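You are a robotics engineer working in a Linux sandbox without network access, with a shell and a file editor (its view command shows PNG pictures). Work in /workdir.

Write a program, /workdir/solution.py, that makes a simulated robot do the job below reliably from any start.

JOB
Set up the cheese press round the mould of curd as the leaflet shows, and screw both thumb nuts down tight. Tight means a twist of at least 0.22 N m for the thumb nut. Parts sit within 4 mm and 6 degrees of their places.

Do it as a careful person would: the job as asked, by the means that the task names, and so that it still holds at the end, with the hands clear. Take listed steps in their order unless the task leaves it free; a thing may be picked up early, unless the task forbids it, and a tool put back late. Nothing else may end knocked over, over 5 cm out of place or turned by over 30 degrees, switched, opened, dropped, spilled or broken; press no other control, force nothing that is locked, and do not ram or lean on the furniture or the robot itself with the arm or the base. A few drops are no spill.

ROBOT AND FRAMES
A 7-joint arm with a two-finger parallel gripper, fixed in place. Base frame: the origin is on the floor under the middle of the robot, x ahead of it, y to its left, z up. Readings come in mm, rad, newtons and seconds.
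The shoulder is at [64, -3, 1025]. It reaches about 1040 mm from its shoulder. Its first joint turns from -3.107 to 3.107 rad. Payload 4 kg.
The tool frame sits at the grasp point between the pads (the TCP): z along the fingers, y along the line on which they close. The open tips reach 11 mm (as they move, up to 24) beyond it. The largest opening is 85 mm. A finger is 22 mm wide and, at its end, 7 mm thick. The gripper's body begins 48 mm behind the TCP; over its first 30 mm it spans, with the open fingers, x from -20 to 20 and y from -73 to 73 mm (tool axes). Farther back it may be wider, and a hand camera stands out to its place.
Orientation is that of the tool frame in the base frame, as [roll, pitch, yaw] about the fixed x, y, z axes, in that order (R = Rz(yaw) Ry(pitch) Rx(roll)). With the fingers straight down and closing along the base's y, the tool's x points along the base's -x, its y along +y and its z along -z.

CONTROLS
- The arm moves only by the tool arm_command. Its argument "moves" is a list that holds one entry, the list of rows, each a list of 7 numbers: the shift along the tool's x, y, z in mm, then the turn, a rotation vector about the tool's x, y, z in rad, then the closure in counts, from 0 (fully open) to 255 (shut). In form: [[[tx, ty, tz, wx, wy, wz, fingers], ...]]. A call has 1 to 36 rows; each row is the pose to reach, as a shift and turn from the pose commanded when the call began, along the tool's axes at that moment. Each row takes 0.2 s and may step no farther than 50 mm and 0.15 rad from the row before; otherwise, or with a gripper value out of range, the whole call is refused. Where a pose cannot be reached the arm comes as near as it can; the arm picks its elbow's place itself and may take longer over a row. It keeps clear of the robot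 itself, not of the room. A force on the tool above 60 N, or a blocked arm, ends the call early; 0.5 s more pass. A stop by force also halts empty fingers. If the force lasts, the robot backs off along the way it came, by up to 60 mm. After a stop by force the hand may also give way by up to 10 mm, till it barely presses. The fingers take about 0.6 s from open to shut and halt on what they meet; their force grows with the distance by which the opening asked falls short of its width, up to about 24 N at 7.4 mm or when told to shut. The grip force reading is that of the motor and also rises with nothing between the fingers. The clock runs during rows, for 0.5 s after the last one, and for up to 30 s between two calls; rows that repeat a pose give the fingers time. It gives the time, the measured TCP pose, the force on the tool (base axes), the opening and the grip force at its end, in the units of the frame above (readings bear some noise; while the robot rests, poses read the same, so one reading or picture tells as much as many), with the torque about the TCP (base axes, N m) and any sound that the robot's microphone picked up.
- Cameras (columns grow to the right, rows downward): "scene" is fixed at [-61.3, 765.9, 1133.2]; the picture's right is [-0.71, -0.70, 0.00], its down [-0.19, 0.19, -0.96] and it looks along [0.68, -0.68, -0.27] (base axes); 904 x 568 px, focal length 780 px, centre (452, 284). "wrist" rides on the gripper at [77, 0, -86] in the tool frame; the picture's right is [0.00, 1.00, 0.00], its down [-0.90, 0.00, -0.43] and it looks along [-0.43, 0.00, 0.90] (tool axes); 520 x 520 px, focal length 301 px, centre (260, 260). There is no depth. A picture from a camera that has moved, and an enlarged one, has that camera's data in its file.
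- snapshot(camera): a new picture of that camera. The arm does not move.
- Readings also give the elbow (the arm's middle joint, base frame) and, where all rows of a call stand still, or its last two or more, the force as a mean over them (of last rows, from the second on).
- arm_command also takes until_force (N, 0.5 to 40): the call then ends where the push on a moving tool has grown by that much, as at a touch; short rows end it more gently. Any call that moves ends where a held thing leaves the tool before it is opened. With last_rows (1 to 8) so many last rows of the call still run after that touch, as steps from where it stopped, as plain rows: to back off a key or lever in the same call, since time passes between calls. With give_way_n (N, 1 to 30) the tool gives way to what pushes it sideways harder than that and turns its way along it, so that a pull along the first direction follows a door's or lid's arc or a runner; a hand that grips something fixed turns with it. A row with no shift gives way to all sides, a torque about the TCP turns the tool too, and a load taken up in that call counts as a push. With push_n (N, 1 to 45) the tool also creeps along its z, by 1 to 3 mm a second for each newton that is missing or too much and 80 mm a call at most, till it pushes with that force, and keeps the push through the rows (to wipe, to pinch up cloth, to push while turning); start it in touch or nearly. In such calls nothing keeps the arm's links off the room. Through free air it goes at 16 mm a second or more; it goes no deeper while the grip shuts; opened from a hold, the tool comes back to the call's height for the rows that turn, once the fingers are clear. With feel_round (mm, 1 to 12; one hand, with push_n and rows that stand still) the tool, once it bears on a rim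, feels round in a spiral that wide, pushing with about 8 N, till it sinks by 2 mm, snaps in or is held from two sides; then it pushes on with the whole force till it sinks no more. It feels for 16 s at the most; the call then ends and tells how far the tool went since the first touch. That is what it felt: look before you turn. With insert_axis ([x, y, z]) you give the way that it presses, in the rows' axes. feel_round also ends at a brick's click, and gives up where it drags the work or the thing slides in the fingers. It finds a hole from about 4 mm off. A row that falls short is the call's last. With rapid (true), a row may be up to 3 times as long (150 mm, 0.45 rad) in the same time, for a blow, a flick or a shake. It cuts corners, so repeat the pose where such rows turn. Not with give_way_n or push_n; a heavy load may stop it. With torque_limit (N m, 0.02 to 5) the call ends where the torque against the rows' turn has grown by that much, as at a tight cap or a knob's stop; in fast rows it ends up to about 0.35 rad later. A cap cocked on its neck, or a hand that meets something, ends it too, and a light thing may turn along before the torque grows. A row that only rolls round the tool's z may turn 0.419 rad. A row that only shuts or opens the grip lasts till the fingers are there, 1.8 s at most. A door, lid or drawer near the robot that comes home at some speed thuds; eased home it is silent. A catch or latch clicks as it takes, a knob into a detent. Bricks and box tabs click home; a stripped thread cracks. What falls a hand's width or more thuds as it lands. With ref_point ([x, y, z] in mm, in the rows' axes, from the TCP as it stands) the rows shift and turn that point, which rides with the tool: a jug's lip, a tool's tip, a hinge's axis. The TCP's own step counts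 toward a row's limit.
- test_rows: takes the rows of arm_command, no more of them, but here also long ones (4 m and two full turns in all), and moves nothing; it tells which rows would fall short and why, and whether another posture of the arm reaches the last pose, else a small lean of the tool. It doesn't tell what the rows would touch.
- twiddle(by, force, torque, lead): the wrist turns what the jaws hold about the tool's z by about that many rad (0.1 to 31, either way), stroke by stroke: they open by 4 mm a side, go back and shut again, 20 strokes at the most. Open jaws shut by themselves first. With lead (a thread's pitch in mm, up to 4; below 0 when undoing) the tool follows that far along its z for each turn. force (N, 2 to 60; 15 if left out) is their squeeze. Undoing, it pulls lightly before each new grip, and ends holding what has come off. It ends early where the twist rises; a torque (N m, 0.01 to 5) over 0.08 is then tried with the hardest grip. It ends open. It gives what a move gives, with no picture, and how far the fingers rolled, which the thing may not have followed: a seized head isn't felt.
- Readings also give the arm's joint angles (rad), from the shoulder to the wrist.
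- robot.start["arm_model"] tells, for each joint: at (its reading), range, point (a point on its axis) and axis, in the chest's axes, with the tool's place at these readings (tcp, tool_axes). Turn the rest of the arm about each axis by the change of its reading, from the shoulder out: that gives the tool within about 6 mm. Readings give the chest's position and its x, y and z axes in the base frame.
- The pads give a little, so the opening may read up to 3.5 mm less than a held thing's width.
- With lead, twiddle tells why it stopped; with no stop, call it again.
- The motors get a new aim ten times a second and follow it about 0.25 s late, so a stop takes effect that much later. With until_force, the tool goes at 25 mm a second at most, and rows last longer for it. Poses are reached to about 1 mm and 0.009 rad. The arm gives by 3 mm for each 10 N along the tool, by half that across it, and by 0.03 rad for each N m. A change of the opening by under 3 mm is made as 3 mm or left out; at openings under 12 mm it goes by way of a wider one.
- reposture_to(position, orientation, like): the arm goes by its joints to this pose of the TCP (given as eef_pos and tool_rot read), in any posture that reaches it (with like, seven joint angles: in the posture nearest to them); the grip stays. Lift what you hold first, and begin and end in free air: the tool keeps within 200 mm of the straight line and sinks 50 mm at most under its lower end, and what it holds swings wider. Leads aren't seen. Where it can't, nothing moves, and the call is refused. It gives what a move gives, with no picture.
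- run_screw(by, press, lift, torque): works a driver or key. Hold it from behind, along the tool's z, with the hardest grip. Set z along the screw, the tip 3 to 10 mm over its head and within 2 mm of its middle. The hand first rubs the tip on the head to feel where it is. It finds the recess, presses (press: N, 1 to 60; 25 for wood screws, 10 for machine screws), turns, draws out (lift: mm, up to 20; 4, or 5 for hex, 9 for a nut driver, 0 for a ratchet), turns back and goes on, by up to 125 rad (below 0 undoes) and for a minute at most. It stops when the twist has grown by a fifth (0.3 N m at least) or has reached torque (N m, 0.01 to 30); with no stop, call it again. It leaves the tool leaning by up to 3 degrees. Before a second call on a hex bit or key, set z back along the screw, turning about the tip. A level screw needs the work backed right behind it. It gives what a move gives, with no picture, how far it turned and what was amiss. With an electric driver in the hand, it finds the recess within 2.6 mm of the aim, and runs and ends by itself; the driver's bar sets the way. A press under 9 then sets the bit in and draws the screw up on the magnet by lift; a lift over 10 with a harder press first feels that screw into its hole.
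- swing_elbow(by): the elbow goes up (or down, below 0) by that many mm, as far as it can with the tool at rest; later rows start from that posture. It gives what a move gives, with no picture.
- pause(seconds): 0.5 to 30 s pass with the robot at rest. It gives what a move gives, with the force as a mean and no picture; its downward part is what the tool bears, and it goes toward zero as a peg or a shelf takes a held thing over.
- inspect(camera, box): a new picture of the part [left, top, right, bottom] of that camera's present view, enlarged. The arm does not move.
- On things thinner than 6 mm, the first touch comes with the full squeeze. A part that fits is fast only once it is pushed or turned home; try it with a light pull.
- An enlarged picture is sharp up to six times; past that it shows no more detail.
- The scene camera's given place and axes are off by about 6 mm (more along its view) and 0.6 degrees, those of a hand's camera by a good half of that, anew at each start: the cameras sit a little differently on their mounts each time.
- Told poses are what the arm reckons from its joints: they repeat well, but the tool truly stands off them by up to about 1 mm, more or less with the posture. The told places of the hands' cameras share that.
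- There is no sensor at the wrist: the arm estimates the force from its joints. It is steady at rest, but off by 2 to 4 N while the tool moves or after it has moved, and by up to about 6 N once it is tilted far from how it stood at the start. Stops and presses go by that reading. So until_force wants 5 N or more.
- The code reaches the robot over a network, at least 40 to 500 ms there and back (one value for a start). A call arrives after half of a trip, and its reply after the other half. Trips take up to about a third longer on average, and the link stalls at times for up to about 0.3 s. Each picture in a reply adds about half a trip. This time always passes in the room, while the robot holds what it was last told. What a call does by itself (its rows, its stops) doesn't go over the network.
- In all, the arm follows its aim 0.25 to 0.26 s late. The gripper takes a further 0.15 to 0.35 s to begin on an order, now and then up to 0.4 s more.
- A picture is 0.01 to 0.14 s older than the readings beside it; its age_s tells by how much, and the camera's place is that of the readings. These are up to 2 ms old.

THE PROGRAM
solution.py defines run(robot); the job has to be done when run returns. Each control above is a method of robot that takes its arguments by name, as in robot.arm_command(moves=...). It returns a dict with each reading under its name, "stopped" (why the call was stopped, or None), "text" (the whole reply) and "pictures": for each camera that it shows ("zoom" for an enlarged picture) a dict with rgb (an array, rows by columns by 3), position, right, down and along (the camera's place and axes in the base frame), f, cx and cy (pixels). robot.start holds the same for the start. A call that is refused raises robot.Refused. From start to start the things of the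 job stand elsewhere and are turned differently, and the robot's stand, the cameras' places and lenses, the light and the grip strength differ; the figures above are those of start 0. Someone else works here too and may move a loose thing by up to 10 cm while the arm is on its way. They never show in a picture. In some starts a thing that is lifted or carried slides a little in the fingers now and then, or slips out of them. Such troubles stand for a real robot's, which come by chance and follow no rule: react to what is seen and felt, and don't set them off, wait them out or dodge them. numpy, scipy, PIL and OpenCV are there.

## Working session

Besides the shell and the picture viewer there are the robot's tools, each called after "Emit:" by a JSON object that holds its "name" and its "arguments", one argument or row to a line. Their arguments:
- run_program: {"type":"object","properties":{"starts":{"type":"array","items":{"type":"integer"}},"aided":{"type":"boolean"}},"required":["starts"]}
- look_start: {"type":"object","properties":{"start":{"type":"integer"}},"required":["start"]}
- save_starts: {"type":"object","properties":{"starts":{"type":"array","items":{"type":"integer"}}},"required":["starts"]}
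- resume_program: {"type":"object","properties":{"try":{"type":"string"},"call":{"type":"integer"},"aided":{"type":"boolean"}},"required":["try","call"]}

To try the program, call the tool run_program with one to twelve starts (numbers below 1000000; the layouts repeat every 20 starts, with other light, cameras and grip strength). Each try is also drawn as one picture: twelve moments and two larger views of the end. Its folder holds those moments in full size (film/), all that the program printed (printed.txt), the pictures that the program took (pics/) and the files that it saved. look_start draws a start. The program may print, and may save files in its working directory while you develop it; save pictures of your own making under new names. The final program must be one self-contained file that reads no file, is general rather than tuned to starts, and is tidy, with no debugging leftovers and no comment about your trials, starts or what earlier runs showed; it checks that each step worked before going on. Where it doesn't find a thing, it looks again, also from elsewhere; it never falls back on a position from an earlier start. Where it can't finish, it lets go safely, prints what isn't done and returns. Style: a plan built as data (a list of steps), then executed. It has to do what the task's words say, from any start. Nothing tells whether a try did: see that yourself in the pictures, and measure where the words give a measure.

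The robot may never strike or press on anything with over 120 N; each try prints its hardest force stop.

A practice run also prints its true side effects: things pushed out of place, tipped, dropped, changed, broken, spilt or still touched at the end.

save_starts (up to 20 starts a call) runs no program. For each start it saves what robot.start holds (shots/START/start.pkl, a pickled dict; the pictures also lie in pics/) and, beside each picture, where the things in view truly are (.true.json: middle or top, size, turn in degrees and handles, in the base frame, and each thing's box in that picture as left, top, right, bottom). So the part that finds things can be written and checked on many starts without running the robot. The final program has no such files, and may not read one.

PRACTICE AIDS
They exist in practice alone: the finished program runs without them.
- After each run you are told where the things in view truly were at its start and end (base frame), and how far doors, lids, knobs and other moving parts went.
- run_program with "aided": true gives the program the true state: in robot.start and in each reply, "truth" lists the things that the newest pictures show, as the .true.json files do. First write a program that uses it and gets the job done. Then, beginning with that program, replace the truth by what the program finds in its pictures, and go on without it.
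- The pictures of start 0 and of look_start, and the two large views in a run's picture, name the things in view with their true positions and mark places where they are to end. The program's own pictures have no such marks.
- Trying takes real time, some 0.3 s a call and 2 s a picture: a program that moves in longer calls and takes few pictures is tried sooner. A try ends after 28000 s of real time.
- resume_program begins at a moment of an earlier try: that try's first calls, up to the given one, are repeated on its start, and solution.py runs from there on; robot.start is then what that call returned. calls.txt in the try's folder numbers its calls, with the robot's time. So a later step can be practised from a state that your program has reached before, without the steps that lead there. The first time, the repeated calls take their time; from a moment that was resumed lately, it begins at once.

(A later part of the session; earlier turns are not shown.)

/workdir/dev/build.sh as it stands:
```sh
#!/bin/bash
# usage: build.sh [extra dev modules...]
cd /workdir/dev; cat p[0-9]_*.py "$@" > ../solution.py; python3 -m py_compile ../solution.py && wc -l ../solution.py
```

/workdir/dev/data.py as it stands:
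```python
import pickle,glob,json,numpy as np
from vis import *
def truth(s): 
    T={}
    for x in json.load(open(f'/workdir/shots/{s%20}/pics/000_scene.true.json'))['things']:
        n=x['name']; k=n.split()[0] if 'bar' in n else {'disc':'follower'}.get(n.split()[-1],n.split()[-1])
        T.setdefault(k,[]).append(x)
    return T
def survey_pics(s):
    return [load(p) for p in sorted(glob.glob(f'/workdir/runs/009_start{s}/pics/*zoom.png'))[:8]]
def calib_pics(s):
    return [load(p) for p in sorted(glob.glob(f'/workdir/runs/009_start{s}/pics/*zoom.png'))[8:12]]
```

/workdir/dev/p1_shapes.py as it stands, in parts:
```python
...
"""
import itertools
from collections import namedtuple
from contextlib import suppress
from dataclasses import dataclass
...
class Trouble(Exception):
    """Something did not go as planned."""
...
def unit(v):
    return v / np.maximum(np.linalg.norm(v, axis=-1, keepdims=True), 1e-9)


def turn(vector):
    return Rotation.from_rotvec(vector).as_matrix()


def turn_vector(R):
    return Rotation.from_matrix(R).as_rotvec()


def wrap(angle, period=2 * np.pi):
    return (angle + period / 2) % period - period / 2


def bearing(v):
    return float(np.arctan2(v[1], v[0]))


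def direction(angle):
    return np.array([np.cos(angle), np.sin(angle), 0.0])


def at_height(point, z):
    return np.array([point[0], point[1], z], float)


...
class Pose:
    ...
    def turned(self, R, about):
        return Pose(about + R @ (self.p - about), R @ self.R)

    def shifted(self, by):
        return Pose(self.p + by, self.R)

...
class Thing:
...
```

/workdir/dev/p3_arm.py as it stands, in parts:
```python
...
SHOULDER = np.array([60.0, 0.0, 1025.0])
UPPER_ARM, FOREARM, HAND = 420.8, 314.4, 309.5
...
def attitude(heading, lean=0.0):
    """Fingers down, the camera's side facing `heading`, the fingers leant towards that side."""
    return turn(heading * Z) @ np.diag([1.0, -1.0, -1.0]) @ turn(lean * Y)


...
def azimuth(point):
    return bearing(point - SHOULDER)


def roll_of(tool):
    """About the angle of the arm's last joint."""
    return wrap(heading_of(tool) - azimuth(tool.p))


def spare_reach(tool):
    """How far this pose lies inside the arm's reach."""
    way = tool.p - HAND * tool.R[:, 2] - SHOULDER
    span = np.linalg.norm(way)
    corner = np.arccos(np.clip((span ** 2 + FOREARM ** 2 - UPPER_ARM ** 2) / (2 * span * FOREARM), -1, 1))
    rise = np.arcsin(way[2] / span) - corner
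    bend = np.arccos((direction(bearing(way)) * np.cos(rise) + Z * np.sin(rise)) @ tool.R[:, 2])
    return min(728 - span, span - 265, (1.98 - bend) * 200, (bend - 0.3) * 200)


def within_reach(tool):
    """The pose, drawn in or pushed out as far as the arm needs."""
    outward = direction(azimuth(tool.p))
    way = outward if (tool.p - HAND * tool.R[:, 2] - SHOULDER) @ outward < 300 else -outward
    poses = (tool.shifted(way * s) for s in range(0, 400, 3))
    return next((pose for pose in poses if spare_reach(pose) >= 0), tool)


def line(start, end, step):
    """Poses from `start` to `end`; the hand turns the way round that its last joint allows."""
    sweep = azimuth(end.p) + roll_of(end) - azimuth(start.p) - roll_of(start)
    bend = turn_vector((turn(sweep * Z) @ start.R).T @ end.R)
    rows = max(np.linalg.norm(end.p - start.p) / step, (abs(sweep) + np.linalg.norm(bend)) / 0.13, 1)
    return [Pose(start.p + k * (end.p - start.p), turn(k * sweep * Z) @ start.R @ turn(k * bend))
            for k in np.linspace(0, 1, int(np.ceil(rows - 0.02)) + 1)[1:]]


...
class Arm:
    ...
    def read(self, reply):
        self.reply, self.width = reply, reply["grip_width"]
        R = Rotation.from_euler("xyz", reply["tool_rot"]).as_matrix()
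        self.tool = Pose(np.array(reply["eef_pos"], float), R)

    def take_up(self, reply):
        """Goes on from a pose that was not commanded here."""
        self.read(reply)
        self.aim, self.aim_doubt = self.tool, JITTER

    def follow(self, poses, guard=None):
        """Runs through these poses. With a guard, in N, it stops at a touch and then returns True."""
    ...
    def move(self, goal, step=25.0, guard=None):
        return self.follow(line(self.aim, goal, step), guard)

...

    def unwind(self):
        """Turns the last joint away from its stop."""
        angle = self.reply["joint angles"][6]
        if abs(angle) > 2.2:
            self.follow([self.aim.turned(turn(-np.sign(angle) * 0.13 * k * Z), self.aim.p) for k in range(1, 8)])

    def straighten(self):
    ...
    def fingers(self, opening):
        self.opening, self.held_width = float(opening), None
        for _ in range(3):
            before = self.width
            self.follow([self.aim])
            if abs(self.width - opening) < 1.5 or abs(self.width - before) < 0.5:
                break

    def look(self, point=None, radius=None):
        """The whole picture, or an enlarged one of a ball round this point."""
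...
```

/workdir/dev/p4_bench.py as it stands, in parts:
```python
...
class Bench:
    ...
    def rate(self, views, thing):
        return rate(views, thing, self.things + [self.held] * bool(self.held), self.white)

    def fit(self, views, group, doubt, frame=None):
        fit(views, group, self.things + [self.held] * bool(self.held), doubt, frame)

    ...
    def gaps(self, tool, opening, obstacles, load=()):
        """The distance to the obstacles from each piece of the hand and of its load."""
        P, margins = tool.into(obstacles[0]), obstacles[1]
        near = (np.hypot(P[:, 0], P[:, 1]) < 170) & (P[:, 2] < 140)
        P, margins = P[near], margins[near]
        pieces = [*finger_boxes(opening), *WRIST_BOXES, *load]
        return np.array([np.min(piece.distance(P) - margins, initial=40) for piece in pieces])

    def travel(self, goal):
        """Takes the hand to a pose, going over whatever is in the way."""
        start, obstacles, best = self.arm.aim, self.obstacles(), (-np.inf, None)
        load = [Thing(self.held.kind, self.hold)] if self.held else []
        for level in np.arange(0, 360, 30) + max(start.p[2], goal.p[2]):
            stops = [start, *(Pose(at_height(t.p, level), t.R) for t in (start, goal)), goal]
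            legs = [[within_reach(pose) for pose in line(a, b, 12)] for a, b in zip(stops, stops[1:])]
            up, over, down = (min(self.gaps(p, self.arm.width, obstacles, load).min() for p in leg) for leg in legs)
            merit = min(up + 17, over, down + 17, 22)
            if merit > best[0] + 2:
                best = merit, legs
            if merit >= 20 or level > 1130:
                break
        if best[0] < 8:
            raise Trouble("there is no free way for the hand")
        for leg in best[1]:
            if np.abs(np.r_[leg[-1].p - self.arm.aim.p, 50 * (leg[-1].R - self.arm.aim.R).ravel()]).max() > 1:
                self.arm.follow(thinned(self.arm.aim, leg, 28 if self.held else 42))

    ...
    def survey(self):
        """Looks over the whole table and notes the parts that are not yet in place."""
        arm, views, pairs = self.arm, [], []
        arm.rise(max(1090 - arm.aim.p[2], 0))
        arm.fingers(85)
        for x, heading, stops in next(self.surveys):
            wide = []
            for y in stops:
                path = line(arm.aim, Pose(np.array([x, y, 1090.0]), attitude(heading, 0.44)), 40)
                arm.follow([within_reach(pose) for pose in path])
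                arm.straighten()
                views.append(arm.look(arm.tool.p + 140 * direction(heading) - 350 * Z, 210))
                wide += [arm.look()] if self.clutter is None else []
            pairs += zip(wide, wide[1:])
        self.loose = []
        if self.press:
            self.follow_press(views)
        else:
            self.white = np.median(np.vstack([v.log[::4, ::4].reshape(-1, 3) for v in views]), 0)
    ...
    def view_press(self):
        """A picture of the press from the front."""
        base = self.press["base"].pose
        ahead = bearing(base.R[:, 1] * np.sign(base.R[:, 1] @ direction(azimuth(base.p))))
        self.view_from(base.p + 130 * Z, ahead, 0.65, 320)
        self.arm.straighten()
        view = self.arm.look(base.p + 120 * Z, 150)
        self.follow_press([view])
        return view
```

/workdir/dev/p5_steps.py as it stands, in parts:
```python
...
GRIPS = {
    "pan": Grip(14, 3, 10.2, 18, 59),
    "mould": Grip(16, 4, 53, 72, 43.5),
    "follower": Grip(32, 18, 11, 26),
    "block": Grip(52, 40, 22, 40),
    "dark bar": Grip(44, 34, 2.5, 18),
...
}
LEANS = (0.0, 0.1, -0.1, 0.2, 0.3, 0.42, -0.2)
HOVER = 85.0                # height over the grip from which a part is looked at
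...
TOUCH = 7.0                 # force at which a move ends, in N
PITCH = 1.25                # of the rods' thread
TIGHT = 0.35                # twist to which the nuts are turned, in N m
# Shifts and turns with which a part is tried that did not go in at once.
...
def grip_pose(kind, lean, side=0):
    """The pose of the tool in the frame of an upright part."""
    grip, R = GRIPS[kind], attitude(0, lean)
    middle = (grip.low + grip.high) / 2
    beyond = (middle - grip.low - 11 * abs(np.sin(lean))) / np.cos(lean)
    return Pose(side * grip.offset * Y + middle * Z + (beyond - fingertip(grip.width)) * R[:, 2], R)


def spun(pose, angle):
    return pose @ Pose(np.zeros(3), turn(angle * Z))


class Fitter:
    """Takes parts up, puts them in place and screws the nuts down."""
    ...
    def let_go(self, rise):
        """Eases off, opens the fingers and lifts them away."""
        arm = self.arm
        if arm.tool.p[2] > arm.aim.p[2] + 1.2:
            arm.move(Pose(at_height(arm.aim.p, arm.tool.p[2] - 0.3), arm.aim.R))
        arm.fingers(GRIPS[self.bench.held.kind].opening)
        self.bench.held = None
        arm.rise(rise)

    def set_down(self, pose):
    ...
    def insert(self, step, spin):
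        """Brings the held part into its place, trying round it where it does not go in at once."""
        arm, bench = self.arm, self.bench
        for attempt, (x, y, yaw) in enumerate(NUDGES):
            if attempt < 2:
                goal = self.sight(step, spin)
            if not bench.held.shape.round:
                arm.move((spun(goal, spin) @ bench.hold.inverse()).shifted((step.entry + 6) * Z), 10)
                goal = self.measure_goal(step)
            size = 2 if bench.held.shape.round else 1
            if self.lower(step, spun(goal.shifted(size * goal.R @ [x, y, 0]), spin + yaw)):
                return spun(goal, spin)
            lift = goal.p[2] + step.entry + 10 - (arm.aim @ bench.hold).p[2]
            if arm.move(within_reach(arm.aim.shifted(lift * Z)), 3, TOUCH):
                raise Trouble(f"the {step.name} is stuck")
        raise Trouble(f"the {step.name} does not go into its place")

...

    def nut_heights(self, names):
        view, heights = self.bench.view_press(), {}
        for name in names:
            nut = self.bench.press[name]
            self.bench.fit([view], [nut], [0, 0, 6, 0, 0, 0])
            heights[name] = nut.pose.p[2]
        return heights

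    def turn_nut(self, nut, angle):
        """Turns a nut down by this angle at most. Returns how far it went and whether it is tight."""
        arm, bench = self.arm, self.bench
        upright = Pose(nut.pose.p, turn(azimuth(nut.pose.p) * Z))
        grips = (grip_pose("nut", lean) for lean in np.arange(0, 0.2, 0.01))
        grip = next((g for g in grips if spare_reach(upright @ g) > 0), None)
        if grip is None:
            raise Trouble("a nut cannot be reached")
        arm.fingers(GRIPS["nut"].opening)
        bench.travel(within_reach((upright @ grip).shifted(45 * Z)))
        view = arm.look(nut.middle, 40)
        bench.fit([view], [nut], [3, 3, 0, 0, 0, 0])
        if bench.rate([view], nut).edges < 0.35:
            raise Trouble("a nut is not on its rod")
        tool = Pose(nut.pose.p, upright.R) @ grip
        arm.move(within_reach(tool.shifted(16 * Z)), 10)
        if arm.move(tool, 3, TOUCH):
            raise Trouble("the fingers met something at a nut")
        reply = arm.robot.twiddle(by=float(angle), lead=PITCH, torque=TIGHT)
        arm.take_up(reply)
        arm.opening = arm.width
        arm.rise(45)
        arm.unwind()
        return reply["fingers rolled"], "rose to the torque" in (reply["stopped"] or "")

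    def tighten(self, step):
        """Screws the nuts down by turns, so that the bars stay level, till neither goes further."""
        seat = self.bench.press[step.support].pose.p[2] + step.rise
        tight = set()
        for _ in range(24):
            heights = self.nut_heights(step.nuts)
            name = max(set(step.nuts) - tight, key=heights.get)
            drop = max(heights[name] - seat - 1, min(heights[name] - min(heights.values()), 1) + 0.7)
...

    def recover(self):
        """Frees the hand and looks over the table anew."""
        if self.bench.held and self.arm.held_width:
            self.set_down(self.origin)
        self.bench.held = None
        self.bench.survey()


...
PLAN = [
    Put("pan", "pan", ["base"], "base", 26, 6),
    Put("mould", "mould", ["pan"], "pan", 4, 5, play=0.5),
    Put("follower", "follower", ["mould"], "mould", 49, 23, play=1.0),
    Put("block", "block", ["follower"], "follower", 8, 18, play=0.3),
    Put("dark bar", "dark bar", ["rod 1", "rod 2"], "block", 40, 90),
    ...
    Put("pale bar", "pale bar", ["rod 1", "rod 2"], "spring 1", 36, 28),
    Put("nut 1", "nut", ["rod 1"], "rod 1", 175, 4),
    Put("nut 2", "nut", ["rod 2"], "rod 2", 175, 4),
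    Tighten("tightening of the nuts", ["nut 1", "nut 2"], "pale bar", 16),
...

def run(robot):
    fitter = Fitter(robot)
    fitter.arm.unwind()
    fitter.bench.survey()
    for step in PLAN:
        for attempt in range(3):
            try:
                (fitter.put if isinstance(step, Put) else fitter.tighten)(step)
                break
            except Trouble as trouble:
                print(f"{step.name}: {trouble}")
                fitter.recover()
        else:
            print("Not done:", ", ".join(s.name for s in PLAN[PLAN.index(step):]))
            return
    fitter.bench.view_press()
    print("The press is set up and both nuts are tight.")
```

```bash
cd /workdir/dev && python3 - <<'E'
def sub(f,a,b):
    s=open(f).read(); assert s.count(a)==1,(f,a,s.count(a)); open(f,'w').write(s.replace(a,b))
sub('p3_arm.py','''    """How far this pose lies inside the arm's reach."""
    way = tool.p - HAND * tool.R[:, 2] - SHOULDER
    span = np.linalg.norm(way)
    corner = np.arccos(np.clip((span ** 2 + FOREARM ** 2 - UPPER_ARM ** 2) / (2 * span * FOREARM), -1, 1))
    rise = np.arcsin(way[2] / span) - corner
    bend = np.arccos((direction(bearing(way)) * np.cos(rise) + Z * np.sin(rise)) @ tool.R[:, 2])
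    return min(728 - span, span - 265, (1.98 - bend) * 200, (bend - 0.3) * 200)
''','''    """How far this pose lies inside what the arm reaches with its upper arm leaning forward."""
    way = tool.p - HAND * tool.R[:, 2] - SHOULDER
    span = np.linalg.norm(way)
    corner = np.arccos(np.clip((span ** 2 + UPPER_ARM ** 2 - FOREARM ** 2) / (2 * span * UPPER_ARM), -1, 1))
    slant = np.arccos(way[2] / span) - corner
    elbow = UPPER_ARM * (direction(bearing(way)) * np.sin(slant) + Z * np.cos(slant))
    bend = np.arccos(np.clip(unit(way - elbow) @ tool.R[:, 2], -1, 1))
    return min(729 - span, span - 265, 200 * min(1.98 - bend, bend - 0.3, slant - 0.1))
''')
sub('p3_arm.py','''@ outward < 300 else''','''@ outward < 400 else''')
sub('p3_arm.py','''    def unwind(self):
        """Turns the last joint away from its stop."""
        angle = self.reply["joint angles"][6]
        if abs(angle) > 2.2:
            self.follow([self.aim.turned(turn(-np.sign(angle) * 0.13 * k * Z), self.aim.p) for k in range(1, 8)])
''','''    def roll(self, by, step=0.13):
        """Turns the tool about its own axis, clockwise as seen from the wrist."""
        angles = np.linspace(0, by, int(abs(by) / step) + 2)[1:]
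        self.follow([self.aim @ Pose(0 * Z, turn(angle * Z)) for angle in angles])

    def unwind(self, limit=2.2):
        """Turns the last joint away from its stops."""
        angle = self.reply["joint angles"][6]
        if abs(angle) > limit:
            self.roll(angle - np.sign(angle) * (limit - 0.3))
''')
sub('p4_bench.py','''        load = [Thing(self.held.kind, self.hold)] if self.held else []
        for level in np.arange(0, 360, 30) + max(start.p[2], goal.p[2]):
            stops = [start, *(Pose(at_height(t.p, level), t.R) for t in (start, goal)), goal]
            legs = [[within_reach(pose) for pose in line(a, b, 12)] for a, b in zip(stops, stops[1:])]
            up, over, down = (min(self.gaps(p, self.arm.width, obstacles, load).min() for p in leg) for leg in legs)
            merit = min(up + 17, over, down + 17, 22)
''','''        load = [Thing(self.held.kind, self.hold)] if self.held else []

        def room(pose):
            """Straight over the two ends the hand goes exactly, and needs less of a gap."""
            aside = min(np.hypot(*(pose.p - t.p)[:2]) + 70 * np.linalg.norm(pose.R - t.R) for t in (start, goal))
            return self.gaps(pose, self.arm.width, obstacles, load).min() + max(17 - aside / 2, 0)

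        for level in np.arange(0, 360, 30) + max(start.p[2], goal.p[2]):
            stops = [start, *(Pose(at_height(t.p, level), t.R) for t in (start, goal)), goal]
            legs = [[within_reach(pose) for pose in line(a, b, 12)] for a, b in zip(stops, stops[1:])]
            merit = min(22, *map(room, itertools.chain(*legs)))
''')
sub('p4_bench.py','''                path = line(arm.aim, Pose(np.array([x, y, 1090.0]), attitude(heading, 0.44)), 40)
                arm.follow([within_reach(pose) for pose in path])
''','''                arm.move(Pose(np.array([x, y, 1090.0]), attitude(heading, 0.44)), 40)
''')
sub('p4_bench.py','ahead, 0.65, 320)','ahead, 0.65, 295)')
sub('p5_steps.py','LEANS = (0.0, 0.1, -0.1, 0.2, 0.3, 0.42, -0.2)','LEANS = (0.0, 0.1, -0.1, 0.18, 0.25, 0.33, 0.42, -0.18, -0.25)')
sub('p5_steps.py','''            if arm.move(within_reach(arm.aim.shifted(lift * Z)), 3, TOUCH):
                raise Trouble(f"the {step.name} is stuck")
''','''            if arm.move(within_reach(arm.aim.shifted(lift * Z)), 3, TOUCH):
                return spun(goal, spin)         # its guides hold it already
''')
s=open('p5_steps.py').read()
a=s.index('    def nut_heights'); b=s.index('    def recover')
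s=s[:a]+'''    def nut_heights(self, names):
        view, heights = self.bench.view_press(), {}
        for name in names:
            nut = self.bench.press[name]
            self.bench.fit([view], [nut], [0, 0, 6, 0, 0, 0])
            heights[name] = nut.pose.p[2]
        return heights

    def turn_nut(self, nut):
        """Turns a nut down by a few turns. Returns whether it has stopped at the full twist."""
        arm, bench = self.arm, self.bench
        upright = Pose(nut.pose.p, turn(azimuth(nut.pose.p) * Z))
        grips = (grip_pose("nut", lean) for lean in np.arange(0, 0.2, 0.01))
        grip = next((g for g in grips if spare_reach(upright @ g) > 0), None)
        if grip is None:
            raise Trouble("a nut cannot be reached")
        arm.fingers(GRIPS["nut"].opening)
        bench.travel(within_reach((upright @ grip).shifted(45 * Z)))
        view = arm.look(nut.middle, 40)
        bench.fit([view], [nut], [3, 3, 0, 0, 0, 0])
        if bench.rate([view], nut).edges < 0.35:
            raise Trouble("a nut is not on its rod")
        tool = Pose(nut.pose.p, upright.R) @ grip
        arm.move(within_reach(tool.shifted(16 * Z)), 10)
        if arm.move(tool, 3, TOUCH):
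            raise Trouble("the fingers met something at a nut")
        reply = arm.robot.twiddle(by=15.0, lead=PITCH, torque=TIGHT)
        arm.take_up(reply)
        arm.opening = arm.width
        stop = reply["stopped"] or ""
        tight = "rose to the torque" in stop or any(float(x) >= 0.3 for x in re.findall(r"about ([\\d.]+) N m", stop))
        if tight:                               # a last stroke, as a new grip can ease the nut off its seat
            arm.unwind()
            arm.fingers(0)
            arm.roll(0.65, 0.07)
            arm.fingers(GRIPS["nut"].opening)
        arm.rise(45)
        arm.unwind()
        return tight

    def tighten(self, step):
        """Screws the nuts down by turns, till each has twice in a row stood the full twist."""
        seat = self.bench.press[step.support].pose.p[2] + step.rise
        stops = dict.fromkeys(step.nuts, 0)
        for _ in range(20):
            heights = self.nut_heights(step.nuts)
            if min(stops.values()) >= 2:
                break
            name = min(step.nuts, key=lambda nut: (stops[nut], -heights[nut]))
            stops[name] = stops[name] + 1 if self.turn_nut(self.bench.press[name]) else 0
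        if min(stops.values()) < 2 or max(heights.values()) > seat + 3:
            raise Trouble("the nuts are not down tight")

'''+s[b:]
s=s.replace('"rod 1", 175, 4)','"rod 1", 176, 4)').replace('"rod 2", 175, 4)','"rod 2", 176, 4)')
open('p5_steps.py','w').write(s)
sub('p1_shapes.py','import itertools\n','import itertools\nimport re\n')
E
cat > t24.py <<'E'
from core import *
import re
# sign of the last joint against a roll of the tool
for l in open('/workdir/runs/015_start0/joints.txt').readlines()[:3]: print(l[:150])
t=Pose(np.array([600.,0,900]),attitude(0)); print(roll_of(t@Pose(0*Z,turn(.5*Z))))
for p,l in (([457,177,1035],.65),([430,-80,1035],.42),([430,-80,854],.42),([695,266,1030],0.1),([370,280,1090],.44)):
    t=Pose(np.array(p,float),attitude(0,l)); print(p,spare_reach(t),within_reach(t).p)
E
python3 t24.py; grep -h twiddle ../runs/015_start0/joints.txt | head -3; grep -B3 -m1 twiddle ../runs/015_start0/joints.txt; grep " c18\| c4\] \|c5\]" ../runs/015_start0/log.txt | head -3
```

```text
1 arm_command  [283.4, 363.2, 1090.6] [0.97, 0.272, -0.063, 1.395, 0.017, 1.471, 2.108] [0.3, -0.9, 0.2] 85.1

2 arm_command  [283.2, 363.0, 1089.8] [0.97, 0.274, -0.063, 1.395, 0.017, 1.471, 2.108] [0.2, -1.0, 0.3] 85.1

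3 arm_command  [350.7, -236.9, 1090.2] [-0.119, 0.194, 1.038, 1.648, -0.501, 1.501, 1.892] [-1.2, 0.5, 0.2] 85.1

-0.5
[457, 177, 1035] -16.96035294611991 [ 492.62  192.88 1035.  ]
[430, -80, 1035] -34.744838782027834 [ 503.31  -95.85 1035.  ]
[430, -80, 854] -34.43622103653603 [ 597.14 -116.14  854.  ]
[695, 266, 1030] -1.503091011427614 [ 692.23  264.84 1030.  ]
[370, 280, 1090] -7.375892839588555 [ 383.36  292.07 1090.  ]
381 twiddle tightening of the nuts [619.2, 263.8, 983.7] [0.668, 0.836, 0.599, 0.862, -0.422, 1.534, -2.922] [1.2, -1.2, -0.6] 52.2
393 twiddle tightening of the nuts [620.4, 93.6, 983.5] [0.487, 0.721, 0.693, 1.127, -0.452, 1.436, -2.84] [-1.1, -0.6, -0.6] 54.0
405 twiddle tightening of the nuts [619.2, 263.9, 978.7] [0.424, 0.82, -0.045, 0.829, 0.037, 1.501, 0.07] [1.1, 0.3, 0.9] 52.2
377 arm_command tightening of the nuts [617.7, 264.4, 1030.4] [0.614, 0.822, 0.531, 0.707, -0.38, 1.676, 0.166] [0.5, -0.2, 1.7] 48.1
379 arm_command tightening of the nuts [619.5, 263.7, 1001.9] [0.625, 0.826, 0.525, 0.796, -0.375, 1.588, 0.183] [1.4, -0.4, 1.0] 48.1
380 arm_command tightening of the nuts [619.2, 264.2, 985.8] [0.634, 0.829, 0.52, 0.843, -0.374, 1.539, 0.19] [0.1, -0.5, 1.5] 48.1
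381 twiddle tightening of the nuts [619.2, 263.8, 983.7] [0.668, 0.836, 0.599, 0.862, -0.422, 1.534, -2.922] [1.2, -1.2, -0.6] 52.2
[   9.7 c5]    reposture_to [-1.276, 0.323, -0.171, 1.429, -0.363, 1.22, 1.213] []
[  22.6 c18]    reposture_to [1.129, 0.065, 0.138, 1.745, 0.4, 1.121, -1.136] []
[ 315.6 c182]   fit#41 measure_hold post moved [ 0.1  0.3 -0.9] deg [0.5 0.2 0.1] 0.63/0.34/0.48 err[ 0.5 -0.1  0.6] tilt1
```

```bash
cd /workdir/dev && python3 - <<'E'
def sub(f,a,b):
    s=open(f).read(); assert s.count(a)==1,(f,a,s.count(a)); open(f,'w').write(s.replace(a,b))
sub('p3_arm.py','''    bend = turn_vector((turn(sweep''','''    sweep = wrap(sweep) if abs(wrap(sweep)) < 0.3 else sweep
    bend = turn_vector((turn(sweep''')
s=open('p5_steps.py').read()
a=s.index('def run(robot)')
s=s[:a]+'''def run(robot):
    fitter, steps, failures = Fitter(robot), list(PLAN), 0
    while steps and failures < ATTEMPTS:
        step = steps[0]
        try:
            if failures or not fitter.bench.press:
                fitter.recover()
            (fitter.put if isinstance(step, Put) else fitter.tighten)(step)
            steps, failures = steps[1:], 0
        except (Trouble, robot.Refused) as trouble:
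            print(f"{step.name}: {trouble}")
            failures += 1
    if steps:
        print("Not done:", ", ".join(step.name for step in steps))
    else:
        print("The press is set up and both nuts are tight.")
'''
s=s.replace('''        self.bench.held = None
        self.bench.survey()''','''        self.bench.held = None
        self.arm.unwind()
        self.bench.survey()''')
s=s.replace('''TIGHT = 0.35 ''','''ATTEMPTS = 5                # at each step
TIGHT = 0.35 ''')
open('p5_steps.py','w').write(s)
E
./build.sh d_log.py
```

```text
1274 ../solution.py
```

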